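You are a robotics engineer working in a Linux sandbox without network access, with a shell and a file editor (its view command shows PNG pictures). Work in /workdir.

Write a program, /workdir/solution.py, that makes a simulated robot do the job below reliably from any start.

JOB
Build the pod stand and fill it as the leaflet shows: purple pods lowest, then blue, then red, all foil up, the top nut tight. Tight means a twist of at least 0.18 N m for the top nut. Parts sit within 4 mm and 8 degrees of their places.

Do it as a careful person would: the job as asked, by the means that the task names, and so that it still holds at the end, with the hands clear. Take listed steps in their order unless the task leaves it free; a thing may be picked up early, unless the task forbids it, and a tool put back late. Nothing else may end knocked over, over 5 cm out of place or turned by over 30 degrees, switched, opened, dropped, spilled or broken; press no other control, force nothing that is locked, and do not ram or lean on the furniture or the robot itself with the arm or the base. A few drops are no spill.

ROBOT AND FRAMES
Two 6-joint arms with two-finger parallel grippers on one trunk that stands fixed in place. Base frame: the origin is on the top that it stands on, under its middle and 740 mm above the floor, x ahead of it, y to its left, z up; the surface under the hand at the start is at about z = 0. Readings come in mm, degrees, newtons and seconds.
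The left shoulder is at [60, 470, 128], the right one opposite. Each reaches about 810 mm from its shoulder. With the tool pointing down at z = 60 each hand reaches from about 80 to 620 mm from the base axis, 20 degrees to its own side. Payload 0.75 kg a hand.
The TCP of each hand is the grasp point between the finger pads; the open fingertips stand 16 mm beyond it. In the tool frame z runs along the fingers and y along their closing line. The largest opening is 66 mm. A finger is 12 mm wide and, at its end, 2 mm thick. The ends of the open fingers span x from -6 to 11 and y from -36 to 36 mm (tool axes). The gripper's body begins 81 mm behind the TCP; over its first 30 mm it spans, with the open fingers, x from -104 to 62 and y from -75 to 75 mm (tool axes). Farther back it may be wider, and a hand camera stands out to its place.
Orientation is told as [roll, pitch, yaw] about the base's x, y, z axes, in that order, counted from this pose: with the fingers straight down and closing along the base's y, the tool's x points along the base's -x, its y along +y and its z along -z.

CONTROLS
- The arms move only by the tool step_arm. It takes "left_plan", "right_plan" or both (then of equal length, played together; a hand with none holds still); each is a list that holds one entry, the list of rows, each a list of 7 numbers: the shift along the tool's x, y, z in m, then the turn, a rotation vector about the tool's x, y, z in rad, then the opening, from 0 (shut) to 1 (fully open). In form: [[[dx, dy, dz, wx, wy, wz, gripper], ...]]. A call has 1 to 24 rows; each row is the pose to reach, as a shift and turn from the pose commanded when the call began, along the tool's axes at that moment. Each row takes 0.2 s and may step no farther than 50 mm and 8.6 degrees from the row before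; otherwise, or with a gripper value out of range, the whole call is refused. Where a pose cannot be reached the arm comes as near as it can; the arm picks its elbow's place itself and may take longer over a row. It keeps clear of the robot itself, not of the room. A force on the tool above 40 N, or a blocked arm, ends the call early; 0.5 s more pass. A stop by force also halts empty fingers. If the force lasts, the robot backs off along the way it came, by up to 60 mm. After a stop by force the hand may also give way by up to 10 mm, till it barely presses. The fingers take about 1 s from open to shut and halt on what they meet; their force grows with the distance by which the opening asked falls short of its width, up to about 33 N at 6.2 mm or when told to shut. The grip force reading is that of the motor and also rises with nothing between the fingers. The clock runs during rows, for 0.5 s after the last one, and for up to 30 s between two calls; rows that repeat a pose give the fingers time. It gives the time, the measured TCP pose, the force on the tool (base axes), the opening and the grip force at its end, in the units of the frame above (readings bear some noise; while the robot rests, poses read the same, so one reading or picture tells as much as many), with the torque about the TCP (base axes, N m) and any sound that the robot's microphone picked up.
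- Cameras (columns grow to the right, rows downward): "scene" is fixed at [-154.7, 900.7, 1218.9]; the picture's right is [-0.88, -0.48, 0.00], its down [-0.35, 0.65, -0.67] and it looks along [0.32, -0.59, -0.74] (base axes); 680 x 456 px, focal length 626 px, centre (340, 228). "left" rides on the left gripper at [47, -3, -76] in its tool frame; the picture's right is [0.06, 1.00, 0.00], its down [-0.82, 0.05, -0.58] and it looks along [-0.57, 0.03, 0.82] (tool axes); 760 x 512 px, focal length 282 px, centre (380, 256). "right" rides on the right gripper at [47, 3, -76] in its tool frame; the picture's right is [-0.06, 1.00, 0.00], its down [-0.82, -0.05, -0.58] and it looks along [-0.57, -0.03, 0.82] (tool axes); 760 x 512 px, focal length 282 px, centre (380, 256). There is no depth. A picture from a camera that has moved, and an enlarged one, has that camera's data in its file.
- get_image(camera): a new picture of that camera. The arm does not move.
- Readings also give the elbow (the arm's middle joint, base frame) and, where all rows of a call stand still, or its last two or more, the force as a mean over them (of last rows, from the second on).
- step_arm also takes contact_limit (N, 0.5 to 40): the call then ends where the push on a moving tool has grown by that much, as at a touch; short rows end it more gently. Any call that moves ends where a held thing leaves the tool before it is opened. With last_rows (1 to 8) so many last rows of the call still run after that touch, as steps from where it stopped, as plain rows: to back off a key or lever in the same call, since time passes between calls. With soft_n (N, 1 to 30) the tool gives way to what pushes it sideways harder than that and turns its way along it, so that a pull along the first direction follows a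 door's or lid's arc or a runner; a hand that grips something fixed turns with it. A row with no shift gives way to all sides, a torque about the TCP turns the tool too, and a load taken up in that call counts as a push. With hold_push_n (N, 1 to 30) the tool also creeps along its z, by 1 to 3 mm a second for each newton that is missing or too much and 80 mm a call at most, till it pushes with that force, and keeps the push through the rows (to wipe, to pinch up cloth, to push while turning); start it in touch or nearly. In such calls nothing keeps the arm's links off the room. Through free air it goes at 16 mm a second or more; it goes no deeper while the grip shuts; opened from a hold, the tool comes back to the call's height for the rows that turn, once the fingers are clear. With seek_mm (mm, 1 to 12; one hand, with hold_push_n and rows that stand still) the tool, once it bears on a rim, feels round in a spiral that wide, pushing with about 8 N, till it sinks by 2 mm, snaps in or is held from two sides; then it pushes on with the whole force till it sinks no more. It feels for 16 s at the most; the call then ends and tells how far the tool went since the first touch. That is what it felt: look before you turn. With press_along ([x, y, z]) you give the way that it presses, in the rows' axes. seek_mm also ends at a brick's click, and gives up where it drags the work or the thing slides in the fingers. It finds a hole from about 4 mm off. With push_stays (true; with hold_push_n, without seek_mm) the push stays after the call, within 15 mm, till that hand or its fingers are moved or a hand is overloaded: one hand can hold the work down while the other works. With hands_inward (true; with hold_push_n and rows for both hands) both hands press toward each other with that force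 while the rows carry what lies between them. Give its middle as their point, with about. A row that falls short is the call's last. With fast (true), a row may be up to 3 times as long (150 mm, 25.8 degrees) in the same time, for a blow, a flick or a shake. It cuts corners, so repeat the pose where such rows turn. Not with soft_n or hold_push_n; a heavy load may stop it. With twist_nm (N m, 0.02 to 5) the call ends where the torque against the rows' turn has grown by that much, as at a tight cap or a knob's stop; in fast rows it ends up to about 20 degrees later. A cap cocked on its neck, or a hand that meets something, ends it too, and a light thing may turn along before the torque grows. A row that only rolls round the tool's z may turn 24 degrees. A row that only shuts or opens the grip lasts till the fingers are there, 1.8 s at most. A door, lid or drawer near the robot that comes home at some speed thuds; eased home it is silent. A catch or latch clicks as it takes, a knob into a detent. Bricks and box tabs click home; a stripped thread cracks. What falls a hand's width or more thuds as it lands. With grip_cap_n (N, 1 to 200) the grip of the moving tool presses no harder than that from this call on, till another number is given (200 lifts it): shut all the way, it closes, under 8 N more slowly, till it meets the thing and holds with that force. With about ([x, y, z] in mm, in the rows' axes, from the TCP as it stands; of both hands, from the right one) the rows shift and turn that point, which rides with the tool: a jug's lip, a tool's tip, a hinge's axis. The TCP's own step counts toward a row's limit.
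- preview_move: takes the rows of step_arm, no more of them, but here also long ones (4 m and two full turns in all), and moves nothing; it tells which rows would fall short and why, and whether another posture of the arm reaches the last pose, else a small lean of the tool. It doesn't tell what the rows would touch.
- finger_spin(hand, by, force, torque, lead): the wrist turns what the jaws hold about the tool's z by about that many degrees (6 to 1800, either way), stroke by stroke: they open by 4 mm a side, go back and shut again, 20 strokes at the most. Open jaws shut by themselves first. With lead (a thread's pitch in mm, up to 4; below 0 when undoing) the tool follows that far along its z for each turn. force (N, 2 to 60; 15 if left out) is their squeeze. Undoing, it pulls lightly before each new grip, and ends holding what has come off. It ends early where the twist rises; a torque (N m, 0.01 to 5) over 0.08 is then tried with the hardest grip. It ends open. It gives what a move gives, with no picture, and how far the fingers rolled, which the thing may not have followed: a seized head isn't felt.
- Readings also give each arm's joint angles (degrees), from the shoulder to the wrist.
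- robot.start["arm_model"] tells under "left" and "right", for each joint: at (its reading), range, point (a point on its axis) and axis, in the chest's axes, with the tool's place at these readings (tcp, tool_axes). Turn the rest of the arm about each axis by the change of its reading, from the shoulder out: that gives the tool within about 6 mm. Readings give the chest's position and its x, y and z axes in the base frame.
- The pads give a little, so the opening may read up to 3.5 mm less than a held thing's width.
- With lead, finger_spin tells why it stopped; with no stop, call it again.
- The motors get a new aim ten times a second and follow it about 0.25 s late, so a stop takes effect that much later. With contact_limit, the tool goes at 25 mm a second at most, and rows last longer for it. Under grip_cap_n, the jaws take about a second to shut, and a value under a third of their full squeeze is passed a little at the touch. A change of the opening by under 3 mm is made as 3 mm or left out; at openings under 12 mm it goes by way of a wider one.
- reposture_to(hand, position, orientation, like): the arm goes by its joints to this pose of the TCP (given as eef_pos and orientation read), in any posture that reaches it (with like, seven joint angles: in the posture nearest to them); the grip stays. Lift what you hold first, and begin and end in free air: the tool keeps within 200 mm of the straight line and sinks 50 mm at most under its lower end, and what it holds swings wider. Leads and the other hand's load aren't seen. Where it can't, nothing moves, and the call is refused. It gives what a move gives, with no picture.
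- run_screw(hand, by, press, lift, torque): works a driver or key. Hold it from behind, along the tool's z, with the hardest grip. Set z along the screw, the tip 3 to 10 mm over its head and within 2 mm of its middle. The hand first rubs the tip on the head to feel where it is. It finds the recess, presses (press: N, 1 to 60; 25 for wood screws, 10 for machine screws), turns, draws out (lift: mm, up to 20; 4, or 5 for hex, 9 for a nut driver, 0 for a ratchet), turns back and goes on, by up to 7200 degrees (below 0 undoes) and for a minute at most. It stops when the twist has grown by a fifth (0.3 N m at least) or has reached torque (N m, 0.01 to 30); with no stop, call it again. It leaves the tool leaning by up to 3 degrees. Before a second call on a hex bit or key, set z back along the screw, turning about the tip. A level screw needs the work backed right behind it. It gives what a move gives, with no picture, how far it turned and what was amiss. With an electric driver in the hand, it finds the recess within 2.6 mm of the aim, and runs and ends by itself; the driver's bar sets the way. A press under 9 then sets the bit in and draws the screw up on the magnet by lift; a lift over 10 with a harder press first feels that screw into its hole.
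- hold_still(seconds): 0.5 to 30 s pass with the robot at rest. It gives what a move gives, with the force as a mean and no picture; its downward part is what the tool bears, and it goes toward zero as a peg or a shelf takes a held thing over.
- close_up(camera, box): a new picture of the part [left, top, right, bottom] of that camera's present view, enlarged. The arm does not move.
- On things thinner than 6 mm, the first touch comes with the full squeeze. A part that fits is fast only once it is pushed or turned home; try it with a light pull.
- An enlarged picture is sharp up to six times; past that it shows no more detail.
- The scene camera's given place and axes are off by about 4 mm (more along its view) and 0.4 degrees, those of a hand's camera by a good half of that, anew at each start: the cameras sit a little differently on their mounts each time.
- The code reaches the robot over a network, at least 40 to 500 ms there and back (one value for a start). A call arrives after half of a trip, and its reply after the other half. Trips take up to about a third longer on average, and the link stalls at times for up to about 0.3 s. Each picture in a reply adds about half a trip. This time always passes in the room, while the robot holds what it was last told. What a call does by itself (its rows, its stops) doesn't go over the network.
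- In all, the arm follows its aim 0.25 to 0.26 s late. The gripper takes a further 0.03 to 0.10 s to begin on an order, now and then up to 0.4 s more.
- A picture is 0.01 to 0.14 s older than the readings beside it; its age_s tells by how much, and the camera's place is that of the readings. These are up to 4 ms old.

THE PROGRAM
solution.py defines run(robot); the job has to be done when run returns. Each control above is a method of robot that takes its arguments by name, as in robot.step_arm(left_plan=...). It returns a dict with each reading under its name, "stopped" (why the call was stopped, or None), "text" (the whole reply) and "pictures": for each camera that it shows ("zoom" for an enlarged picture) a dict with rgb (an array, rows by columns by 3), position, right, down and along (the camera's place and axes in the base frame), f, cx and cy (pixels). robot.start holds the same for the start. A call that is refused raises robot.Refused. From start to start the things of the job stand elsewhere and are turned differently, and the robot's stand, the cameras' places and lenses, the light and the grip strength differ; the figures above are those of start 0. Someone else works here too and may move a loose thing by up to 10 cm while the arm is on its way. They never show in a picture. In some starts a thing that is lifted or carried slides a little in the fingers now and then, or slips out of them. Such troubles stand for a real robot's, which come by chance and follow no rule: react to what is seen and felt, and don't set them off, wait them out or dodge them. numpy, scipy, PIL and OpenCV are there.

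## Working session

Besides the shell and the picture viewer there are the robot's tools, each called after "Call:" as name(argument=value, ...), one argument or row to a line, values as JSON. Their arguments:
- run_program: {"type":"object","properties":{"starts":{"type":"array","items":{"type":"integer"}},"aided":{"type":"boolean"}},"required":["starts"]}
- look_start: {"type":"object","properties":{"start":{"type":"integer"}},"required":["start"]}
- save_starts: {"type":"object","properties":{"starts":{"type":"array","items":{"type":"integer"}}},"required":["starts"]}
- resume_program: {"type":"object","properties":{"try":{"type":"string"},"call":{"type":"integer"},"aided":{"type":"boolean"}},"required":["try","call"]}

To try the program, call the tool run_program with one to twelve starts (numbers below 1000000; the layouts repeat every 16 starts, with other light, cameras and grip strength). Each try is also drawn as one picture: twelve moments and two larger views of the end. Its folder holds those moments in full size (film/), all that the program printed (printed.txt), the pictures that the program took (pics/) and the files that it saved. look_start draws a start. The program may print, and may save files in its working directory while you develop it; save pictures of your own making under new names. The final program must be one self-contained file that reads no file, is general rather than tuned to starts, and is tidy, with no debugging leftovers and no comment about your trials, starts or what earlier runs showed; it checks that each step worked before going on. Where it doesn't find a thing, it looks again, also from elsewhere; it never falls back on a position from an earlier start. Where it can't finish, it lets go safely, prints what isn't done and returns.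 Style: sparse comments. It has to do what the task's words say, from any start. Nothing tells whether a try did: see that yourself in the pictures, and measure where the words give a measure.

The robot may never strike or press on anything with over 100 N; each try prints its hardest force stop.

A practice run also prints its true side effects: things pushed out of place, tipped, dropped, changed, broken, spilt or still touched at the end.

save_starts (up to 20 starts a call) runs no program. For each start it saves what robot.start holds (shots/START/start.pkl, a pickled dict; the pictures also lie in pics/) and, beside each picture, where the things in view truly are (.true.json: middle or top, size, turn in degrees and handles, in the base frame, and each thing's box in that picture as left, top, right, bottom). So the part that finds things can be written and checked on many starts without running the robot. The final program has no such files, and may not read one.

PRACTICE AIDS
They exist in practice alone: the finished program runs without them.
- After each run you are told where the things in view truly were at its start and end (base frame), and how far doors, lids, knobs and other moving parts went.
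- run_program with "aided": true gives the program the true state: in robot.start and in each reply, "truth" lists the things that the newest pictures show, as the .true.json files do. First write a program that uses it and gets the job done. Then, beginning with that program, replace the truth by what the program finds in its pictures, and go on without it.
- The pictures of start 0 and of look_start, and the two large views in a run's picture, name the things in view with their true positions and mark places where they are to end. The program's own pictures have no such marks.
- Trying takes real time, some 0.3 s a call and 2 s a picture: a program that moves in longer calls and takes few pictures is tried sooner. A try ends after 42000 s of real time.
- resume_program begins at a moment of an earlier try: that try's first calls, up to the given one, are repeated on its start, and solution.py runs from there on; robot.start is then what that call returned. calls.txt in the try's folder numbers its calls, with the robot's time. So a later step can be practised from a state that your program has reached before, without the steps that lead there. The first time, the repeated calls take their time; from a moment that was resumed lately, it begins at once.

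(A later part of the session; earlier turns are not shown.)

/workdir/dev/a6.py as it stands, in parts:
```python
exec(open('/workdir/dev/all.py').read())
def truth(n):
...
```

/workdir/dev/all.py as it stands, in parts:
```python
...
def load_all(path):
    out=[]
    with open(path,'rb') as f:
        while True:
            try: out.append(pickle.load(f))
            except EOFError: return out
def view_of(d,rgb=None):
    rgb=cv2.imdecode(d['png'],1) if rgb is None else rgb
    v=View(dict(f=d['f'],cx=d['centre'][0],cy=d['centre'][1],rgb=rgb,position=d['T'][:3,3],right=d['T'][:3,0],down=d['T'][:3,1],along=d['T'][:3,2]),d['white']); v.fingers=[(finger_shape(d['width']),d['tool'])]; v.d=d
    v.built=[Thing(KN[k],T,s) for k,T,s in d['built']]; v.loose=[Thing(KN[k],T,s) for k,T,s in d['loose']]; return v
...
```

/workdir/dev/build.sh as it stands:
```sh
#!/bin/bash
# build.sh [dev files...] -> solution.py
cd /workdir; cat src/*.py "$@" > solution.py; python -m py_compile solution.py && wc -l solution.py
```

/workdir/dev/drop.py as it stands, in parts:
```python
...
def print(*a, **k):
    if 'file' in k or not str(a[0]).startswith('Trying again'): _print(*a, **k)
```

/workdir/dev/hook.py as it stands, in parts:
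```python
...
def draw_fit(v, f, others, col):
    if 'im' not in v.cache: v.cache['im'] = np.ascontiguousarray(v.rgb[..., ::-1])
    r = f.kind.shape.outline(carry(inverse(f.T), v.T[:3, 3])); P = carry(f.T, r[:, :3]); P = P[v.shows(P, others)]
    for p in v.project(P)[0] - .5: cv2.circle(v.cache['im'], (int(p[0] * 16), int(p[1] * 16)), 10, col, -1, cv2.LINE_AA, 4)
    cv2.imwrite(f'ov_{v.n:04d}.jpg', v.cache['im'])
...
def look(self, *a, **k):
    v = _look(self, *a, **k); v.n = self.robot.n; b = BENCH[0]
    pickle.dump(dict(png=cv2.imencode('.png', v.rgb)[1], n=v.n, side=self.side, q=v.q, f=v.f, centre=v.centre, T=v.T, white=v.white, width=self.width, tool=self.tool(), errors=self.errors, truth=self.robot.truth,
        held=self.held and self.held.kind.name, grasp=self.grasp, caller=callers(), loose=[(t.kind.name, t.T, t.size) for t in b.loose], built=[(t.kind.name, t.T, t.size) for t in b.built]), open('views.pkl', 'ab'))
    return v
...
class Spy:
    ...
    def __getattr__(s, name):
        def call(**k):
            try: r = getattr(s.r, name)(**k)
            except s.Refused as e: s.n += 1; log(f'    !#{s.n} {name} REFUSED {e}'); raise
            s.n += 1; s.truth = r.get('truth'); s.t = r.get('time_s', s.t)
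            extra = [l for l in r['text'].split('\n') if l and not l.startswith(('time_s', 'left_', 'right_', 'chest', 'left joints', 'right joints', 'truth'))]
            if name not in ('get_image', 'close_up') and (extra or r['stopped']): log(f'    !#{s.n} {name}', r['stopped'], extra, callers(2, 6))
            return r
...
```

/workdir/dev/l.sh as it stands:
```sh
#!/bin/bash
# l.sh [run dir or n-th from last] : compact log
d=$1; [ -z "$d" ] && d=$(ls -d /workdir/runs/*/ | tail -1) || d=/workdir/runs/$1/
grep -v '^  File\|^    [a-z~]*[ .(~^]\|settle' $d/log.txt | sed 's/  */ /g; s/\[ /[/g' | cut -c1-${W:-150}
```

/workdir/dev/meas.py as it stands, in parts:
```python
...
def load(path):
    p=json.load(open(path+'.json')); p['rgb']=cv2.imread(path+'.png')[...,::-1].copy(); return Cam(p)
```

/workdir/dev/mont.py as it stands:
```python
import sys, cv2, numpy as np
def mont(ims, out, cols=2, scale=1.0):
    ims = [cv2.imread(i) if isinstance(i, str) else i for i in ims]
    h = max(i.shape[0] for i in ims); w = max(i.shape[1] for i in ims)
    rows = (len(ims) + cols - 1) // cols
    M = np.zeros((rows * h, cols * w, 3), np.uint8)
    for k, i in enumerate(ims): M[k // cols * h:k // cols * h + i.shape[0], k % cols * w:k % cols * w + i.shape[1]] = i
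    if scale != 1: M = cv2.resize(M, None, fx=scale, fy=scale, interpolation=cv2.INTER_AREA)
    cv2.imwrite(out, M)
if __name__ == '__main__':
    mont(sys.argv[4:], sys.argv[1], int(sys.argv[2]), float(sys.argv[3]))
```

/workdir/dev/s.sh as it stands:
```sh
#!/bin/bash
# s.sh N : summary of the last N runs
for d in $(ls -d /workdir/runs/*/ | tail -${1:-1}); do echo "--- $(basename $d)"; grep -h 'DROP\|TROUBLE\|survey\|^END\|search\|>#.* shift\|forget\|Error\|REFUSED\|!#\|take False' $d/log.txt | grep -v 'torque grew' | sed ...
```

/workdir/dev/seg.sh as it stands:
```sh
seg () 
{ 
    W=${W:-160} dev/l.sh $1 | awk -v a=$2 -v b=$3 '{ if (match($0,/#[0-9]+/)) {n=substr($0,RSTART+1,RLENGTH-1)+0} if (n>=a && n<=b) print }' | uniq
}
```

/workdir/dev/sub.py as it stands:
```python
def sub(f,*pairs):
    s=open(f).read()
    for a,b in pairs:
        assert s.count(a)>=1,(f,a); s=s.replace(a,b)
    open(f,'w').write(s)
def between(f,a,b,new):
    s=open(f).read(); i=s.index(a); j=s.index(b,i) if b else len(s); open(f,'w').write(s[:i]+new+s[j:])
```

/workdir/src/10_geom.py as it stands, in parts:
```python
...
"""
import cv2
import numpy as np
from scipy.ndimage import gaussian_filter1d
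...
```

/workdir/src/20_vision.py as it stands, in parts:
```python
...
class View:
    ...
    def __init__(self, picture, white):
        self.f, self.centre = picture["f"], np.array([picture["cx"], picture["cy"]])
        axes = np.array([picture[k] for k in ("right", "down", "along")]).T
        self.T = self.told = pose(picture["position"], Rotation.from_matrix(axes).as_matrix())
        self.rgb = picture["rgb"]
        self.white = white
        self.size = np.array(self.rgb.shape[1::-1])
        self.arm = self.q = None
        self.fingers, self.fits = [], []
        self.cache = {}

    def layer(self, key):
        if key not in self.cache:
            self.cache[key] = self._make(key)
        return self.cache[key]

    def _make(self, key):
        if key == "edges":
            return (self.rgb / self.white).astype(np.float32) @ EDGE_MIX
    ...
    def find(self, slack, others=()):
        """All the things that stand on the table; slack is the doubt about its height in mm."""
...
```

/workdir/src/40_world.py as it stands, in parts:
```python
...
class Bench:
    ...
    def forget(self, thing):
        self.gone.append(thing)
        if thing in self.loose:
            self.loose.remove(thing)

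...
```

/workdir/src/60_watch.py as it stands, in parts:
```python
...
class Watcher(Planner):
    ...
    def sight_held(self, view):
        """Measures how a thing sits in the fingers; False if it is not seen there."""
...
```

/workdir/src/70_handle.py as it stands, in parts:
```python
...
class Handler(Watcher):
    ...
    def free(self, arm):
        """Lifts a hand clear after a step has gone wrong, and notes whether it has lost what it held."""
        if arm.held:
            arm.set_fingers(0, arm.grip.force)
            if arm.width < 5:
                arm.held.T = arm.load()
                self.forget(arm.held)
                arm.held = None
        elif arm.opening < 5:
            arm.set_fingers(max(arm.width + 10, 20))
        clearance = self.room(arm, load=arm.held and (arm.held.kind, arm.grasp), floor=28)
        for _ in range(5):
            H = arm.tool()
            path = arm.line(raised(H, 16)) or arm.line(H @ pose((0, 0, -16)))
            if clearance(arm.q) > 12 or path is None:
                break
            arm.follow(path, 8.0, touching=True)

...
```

Call:
run_program(
  starts=[17,18,19,20,21,22,23,24],
)

```text
start 17: the simulator could not run this start; take another

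start 18: the program ran to its end; ended at 1384 s after 646 calls; force stops 0; side effects: none; picture: runs/037_start18/film.png
truly, at the start (base frame, mm): pod tier middle [146.0, 218.0, 7.0], turned 111.0 degrees; ristretto coffee pod middle [92.0, -331.0, 14.0], turned 45.0 degrees; ristretto coffee pod middle [495.0, -125.0, 14.0], turned 56.0 degrees; ristretto coffee pod middle [509.0, -364.0, 14.0], turned 31.0 degrees; ristretto coffee pod middle [298.0, -328.0, 14.0], turned -21.0 degrees; post middle [276.0, 91.0, 37.0], turned 174.0 degrees; pod tier middle [258.0, 414.0, 7.0], turned -163.0 degrees; lungo coffee pod middle [433.0, -363.0, 14.0], turned -66.0 degrees; lungo coffee pod middle [231.0, -183.0, 14.0], turned 60.0 degrees; lungo coffee pod middle [337.0, -206.0, 14.0], turned -148.0 degrees; lungo coffee pod middle [486.0, -438.0, 14.0], turned 81.0 degrees; post middle [377.0, 165.0, 37.0], turned -133.0 degrees; pod tier middle [619.0, 53.0, 7.0], turned 83.0 degrees; decaf coffee pod middle [329.0, -478.0, 14.0], turned 112.0 degrees; decaf coffee pod middle [389.0, -445.0, 14.0], turned 87.0 degrees; decaf coffee pod middle [480.0, -196.0, 14.0], turned -84.0 degrees
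truly, at the end (base frame, mm): pod tier middle [345.0, -30.0, 23.0], turned 90.0 degrees; ristretto coffee pod middle [297.0, -31.0, 34.0], turned 87.0 degrees; ristretto coffee pod middle [345.0, 18.0, 34.0], turned 77.0 degrees; ristretto coffee pod middle [393.0, -30.0, 34.0], turned 38.0 degrees; post middle [345.0, -30.0, 125.0], turned 180.0 degrees; pod tier middle [345.0, -30.0, 81.0], turned 178.0 degrees; lungo coffee pod middle [347.0, 18.0, 92.0], turned 7.0 degrees; lungo coffee pod middle [393.0, -32.0, 92.0], turned -106.0 degrees; lungo coffee pod middle [297.0, -28.0, 92.0], turned 170.0 degrees; post middle [345.0, -30.0, 67.0], turned 180.0 degrees; pod tier middle [345.0, -30.0, 139.0], turned 90.0 degrees; decaf coffee pod middle [345.0, 18.0, 150.0], turned -53.0 degrees; decaf coffee pod middle [297.0, -29.0, 150.0], turned 120.0 degrees; threaded post middle [345.0, -30.0, 183.0], turned -2.0 degrees; stand roof middle [345.0, -30.0, 198.0], turned 133.0 degrees; top nut middle [345.0, -30.0, 220.0], turned 145.0 degrees
The stand is built and filled, and its nut is tight.

start 19: the simulator could not run this start; take another

start 20: the program ran to its end; ended at 1466 s after 677 calls; force stops 0; side effects: none; picture: runs/037_start20/film.png
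truly, at the start (base frame, mm): pod tier middle [175.0, 202.0, 7.0], turned -167.0 degrees; ristretto coffee pod middle [473.0, -475.0, 14.0], turned -139.0 degrees; ristretto coffee pod middle [176.0, -125.0, 14.0], turned 153.0 degrees; ristretto coffee pod middle [396.0, -478.0, 14.0], turned -154.0 degrees; ristretto coffee pod middle [352.0, -148.0, 14.0], turned -177.0 degrees; post middle [420.0, -87.0, 37.0], turned 160.0 degrees; pod tier middle [248.0, 484.0, 7.0], turned 79.0 degrees; lungo coffee pod middle [460.0, -171.0, 14.0], turned 177.0 degrees; lungo coffee pod middle [410.0, -245.0, 14.0], turned 135.0 degrees; lungo coffee pod middle [223.0, 22.0, 14.0], turned -115.0 degrees; lungo coffee pod middle [259.0, -250.0, 14.0], turned 173.0 degrees; post middle [506.0, 61.0, 37.0], turned 3.0 degrees; pod tier middle [457.0, 205.0, 7.0], turned -74.0 degrees; decaf coffee pod middle [290.0, -453.0, 14.0], turned 78.0 degrees; decaf coffee pod middle [488.0, -359.0, 14.0], turned -3.0 degrees; decaf coffee pod middle [282.0, -111.0, 14.0], turned 158.0 degrees
truly, at the end (base frame, mm): pod tier middle [345.0, 20.0, 81.0], turned 177.0 degrees; ristretto coffee pod middle [394.0, 19.0, 34.0], turned -50.0 degrees; ristretto coffee pod middle [297.0, 20.0, 34.0], turned -139.0 degrees; ristretto coffee pod middle [345.0, -28.0, 34.0], turned 169.0 degrees; pod tier middle [345.0, 20.0, 139.0], turned -1.0 degrees; lungo coffee pod middle [298.0, 22.0, 92.0], turned -166.0 degrees; lungo coffee pod middle [343.0, -28.0, 91.0], turned -119.0 degrees; pod tier middle [345.0, 20.0, 23.0], turned -90.0 degrees; decaf coffee pod middle [298.0, 21.0, 149.0], turned 127.0 degrees; threaded post middle [345.0, 20.0, 183.0], turned -3.0 degrees; stand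 roof middle [345.0, 19.0, 198.0], turned -41.0 degrees; top nut middle [345.0, 20.0, 220.0], turned 70.0 degrees; pod stand leaflet middle [667.0, -284.0, 133.0], turned -90.0 degrees; stand base middle [345.0, 20.0, 23.0], turned -90.0 degrees; lungo pod carton middle [695.0, 350.0, 50.0], turned -92.0 degrees; ristretto pod carton middle [695.0, 460.0, 50.0], turned -87.0 degrees
Trying again: stopped in row 6 (left hand): the held thing left the tool; the commanded pose is now the measured one.
Trying again: the top post does not sit right.
The stand is built and filled, and its nut is tight.

start 21: the program ran to its end; ended at 1518 s after 693 calls; force stops 0; side effects: none; picture: runs/037_start21/film.png
truly, at the start (base frame, mm): pod tier middle [246.0, 213.0, 7.0], turned -68.0 degrees; ristretto coffee pod middle [166.0, -127.0, 14.0], turned 3.0 degrees; ristretto coffee pod middle [272.0, -157.0, 14.0], turned -154.0 degrees; ristretto coffee pod middle [388.0, -280.0, 14.0], turned -96.0 degrees; ristretto coffee pod middle [325.0, -498.0, 14.0], turned 81.0 degrees; post middle [473.0, 10.0, 37.0], turned 164.0 degrees; pod tier middle [265.0, 443.0, 7.0], turned 14.0 degrees; lungo coffee pod middle [327.0, -362.0, 14.0], turned -69.0 degrees; lungo coffee pod middle [505.0, -302.0, 14.0], turned -18.0 degrees; lungo coffee pod middle [581.0, 85.0, 14.0], turned 98.0 degrees; lungo coffee pod middle [240.0, -389.0, 14.0], turned -69.0 degrees; post middle [183.0, 67.0, 37.0], turned -27.0 degrees; pod tier middle [562.0, 201.0, 7.0], turned -92.0 degrees; decaf coffee pod middle [478.0, 79.0, 14.0], turned -13.0 degrees; decaf coffee pod middle [131.0, -236.0, 14.0], turned -42.0 degrees; decaf coffee pod middle [219.0,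 -271.0, 14.0], turned -5.0 degrees
truly, at the end (base frame, mm): pod tier middle [345.0, 20.0, 81.0], turned -1.0 degrees; ristretto coffee pod middle [345.0, 68.0, 34.0], turned -108.0 degrees; ristretto coffee pod middle [298.0, 20.0, 34.0], turned -21.0 degrees; ristretto coffee pod middle [393.0, 20.0, 34.0], turned -173.0 degrees; post middle [345.0, 20.0, 67.0], turned -179.0 degrees; pod tier middle [345.0, 20.0, 139.0], turned 0.0 degrees; lungo coffee pod middle [298.0, 20.0, 92.0], turned 16.0 degrees; lungo coffee pod middle [345.0, 67.0, 92.0], turned 26.0 degrees; post middle [345.0, 20.0, 125.0], turned 2.0 degrees; pod tier middle [345.0, 20.0, 23.0], turned -90.0 degrees; decaf coffee pod middle [344.0, 68.0, 149.0], turned -40.0 degrees; decaf coffee pod middle [297.0, 19.0, 150.0], turned 165.0 degrees; threaded post middle [345.0, 20.0, 183.0], turned -90.0 degrees; stand roof middle [345.0, 20.0, 198.0], turned 26.0 degrees; top nut middle [345.0, 20.0, 220.0], turned 147.0 degrees; pod stand leaflet middle [664.0, -270.0, 133.0], turned -90.0 degrees
The stand is built and filled, and its nut is tight.

start 22: the simulator could not run this start; take another

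start 23: the simulator could not run this start; take another

start 24: the program ran to its end; ended at 1517 s after 690 calls; force stops 0; side effects: none; picture: runs/037_start24/film.png
truly, at the start (base frame, mm): pod tier middle [223.0, 211.0, 7.0], turned 70.0 degrees; ristretto coffee pod middle [63.0, -220.0, 14.0], turned 70.0 degrees; ristretto coffee pod middle [429.0, -304.0, 14.0], turned 140.0 degrees; ristretto coffee pod middle [394.0, -108.0, 14.0], turned 126.0 degrees; ristretto coffee pod middle [310.0, -136.0, 14.0], turned -74.0 degrees; post middle [214.0, 57.0, 37.0], turned 136.0 degrees; pod tier middle [240.0, 411.0, 7.0], turned 14.0 degrees; lungo coffee pod middle [165.0, -190.0, 14.0], turned 33.0 degrees; lungo coffee pod middle [556.0, 57.0, 14.0], turned -170.0 degrees; lungo coffee pod middle [441.0, -208.0, 14.0], turned 115.0 degrees; lungo coffee pod middle [441.0, -460.0, 14.0], turned 109.0 degrees; post middle [585.0, -23.0, 37.0], turned 69.0 degrees; pod tier middle [510.0, 191.0, 7.0], turned 172.0 degrees; decaf coffee pod middle [465.0, 40.0, 14.0], turned 27.0 degrees; decaf coffee pod middle [185.0, -30.0, 14.0], turned 46.0 degrees; decaf coffee pod middle [521.0, -222.0, 14.0], turned 65.0 degrees
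truly, at the end (base frame, mm): pod tier middle [345.0, 20.0, 81.0], turned -2.0 degrees; ristretto coffee pod middle [393.0, 21.0, 34.0], turned -33.0 degrees; ristretto coffee pod middle [345.0, -28.0, 34.0], turned -143.0 degrees; ristretto coffee pod middle [344.0, 68.0, 34.0], turned 143.0 degrees; ristretto coffee pod middle [297.0, 19.0, 34.0], turned -30.0 degrees; pod tier middle [345.0, 20.0, 139.0], turned 90.0 degrees; lungo coffee pod middle [298.0, 21.0, 92.0], turned 158.0 degrees; lungo coffee pod middle [346.0, 67.0, 92.0], turned 113.0 degrees; lungo coffee pod middle [344.0, -28.0, 92.0], turned 123.0 degrees; pod tier middle [345.0, 20.0, 23.0], turned -180.0 degrees; decaf coffee pod middle [298.0, 20.0, 150.0], turned 64.0 degrees; threaded post middle [345.0, 20.0, 183.0], turned -2.0 degrees; stand roof middle [346.0, 20.0, 198.0], turned 65.0 degrees; top nut middle [345.0, 20.0, 220.0], turned 169.0 degrees; pod stand leaflet middle [664.0, -270.0, 133.0], turned -90.0 degrees; lungo pod carton middle [695.0, 350.0, 50.0], turned -92.0 degrees
The stand is built and filled, and its nut is tight.
```

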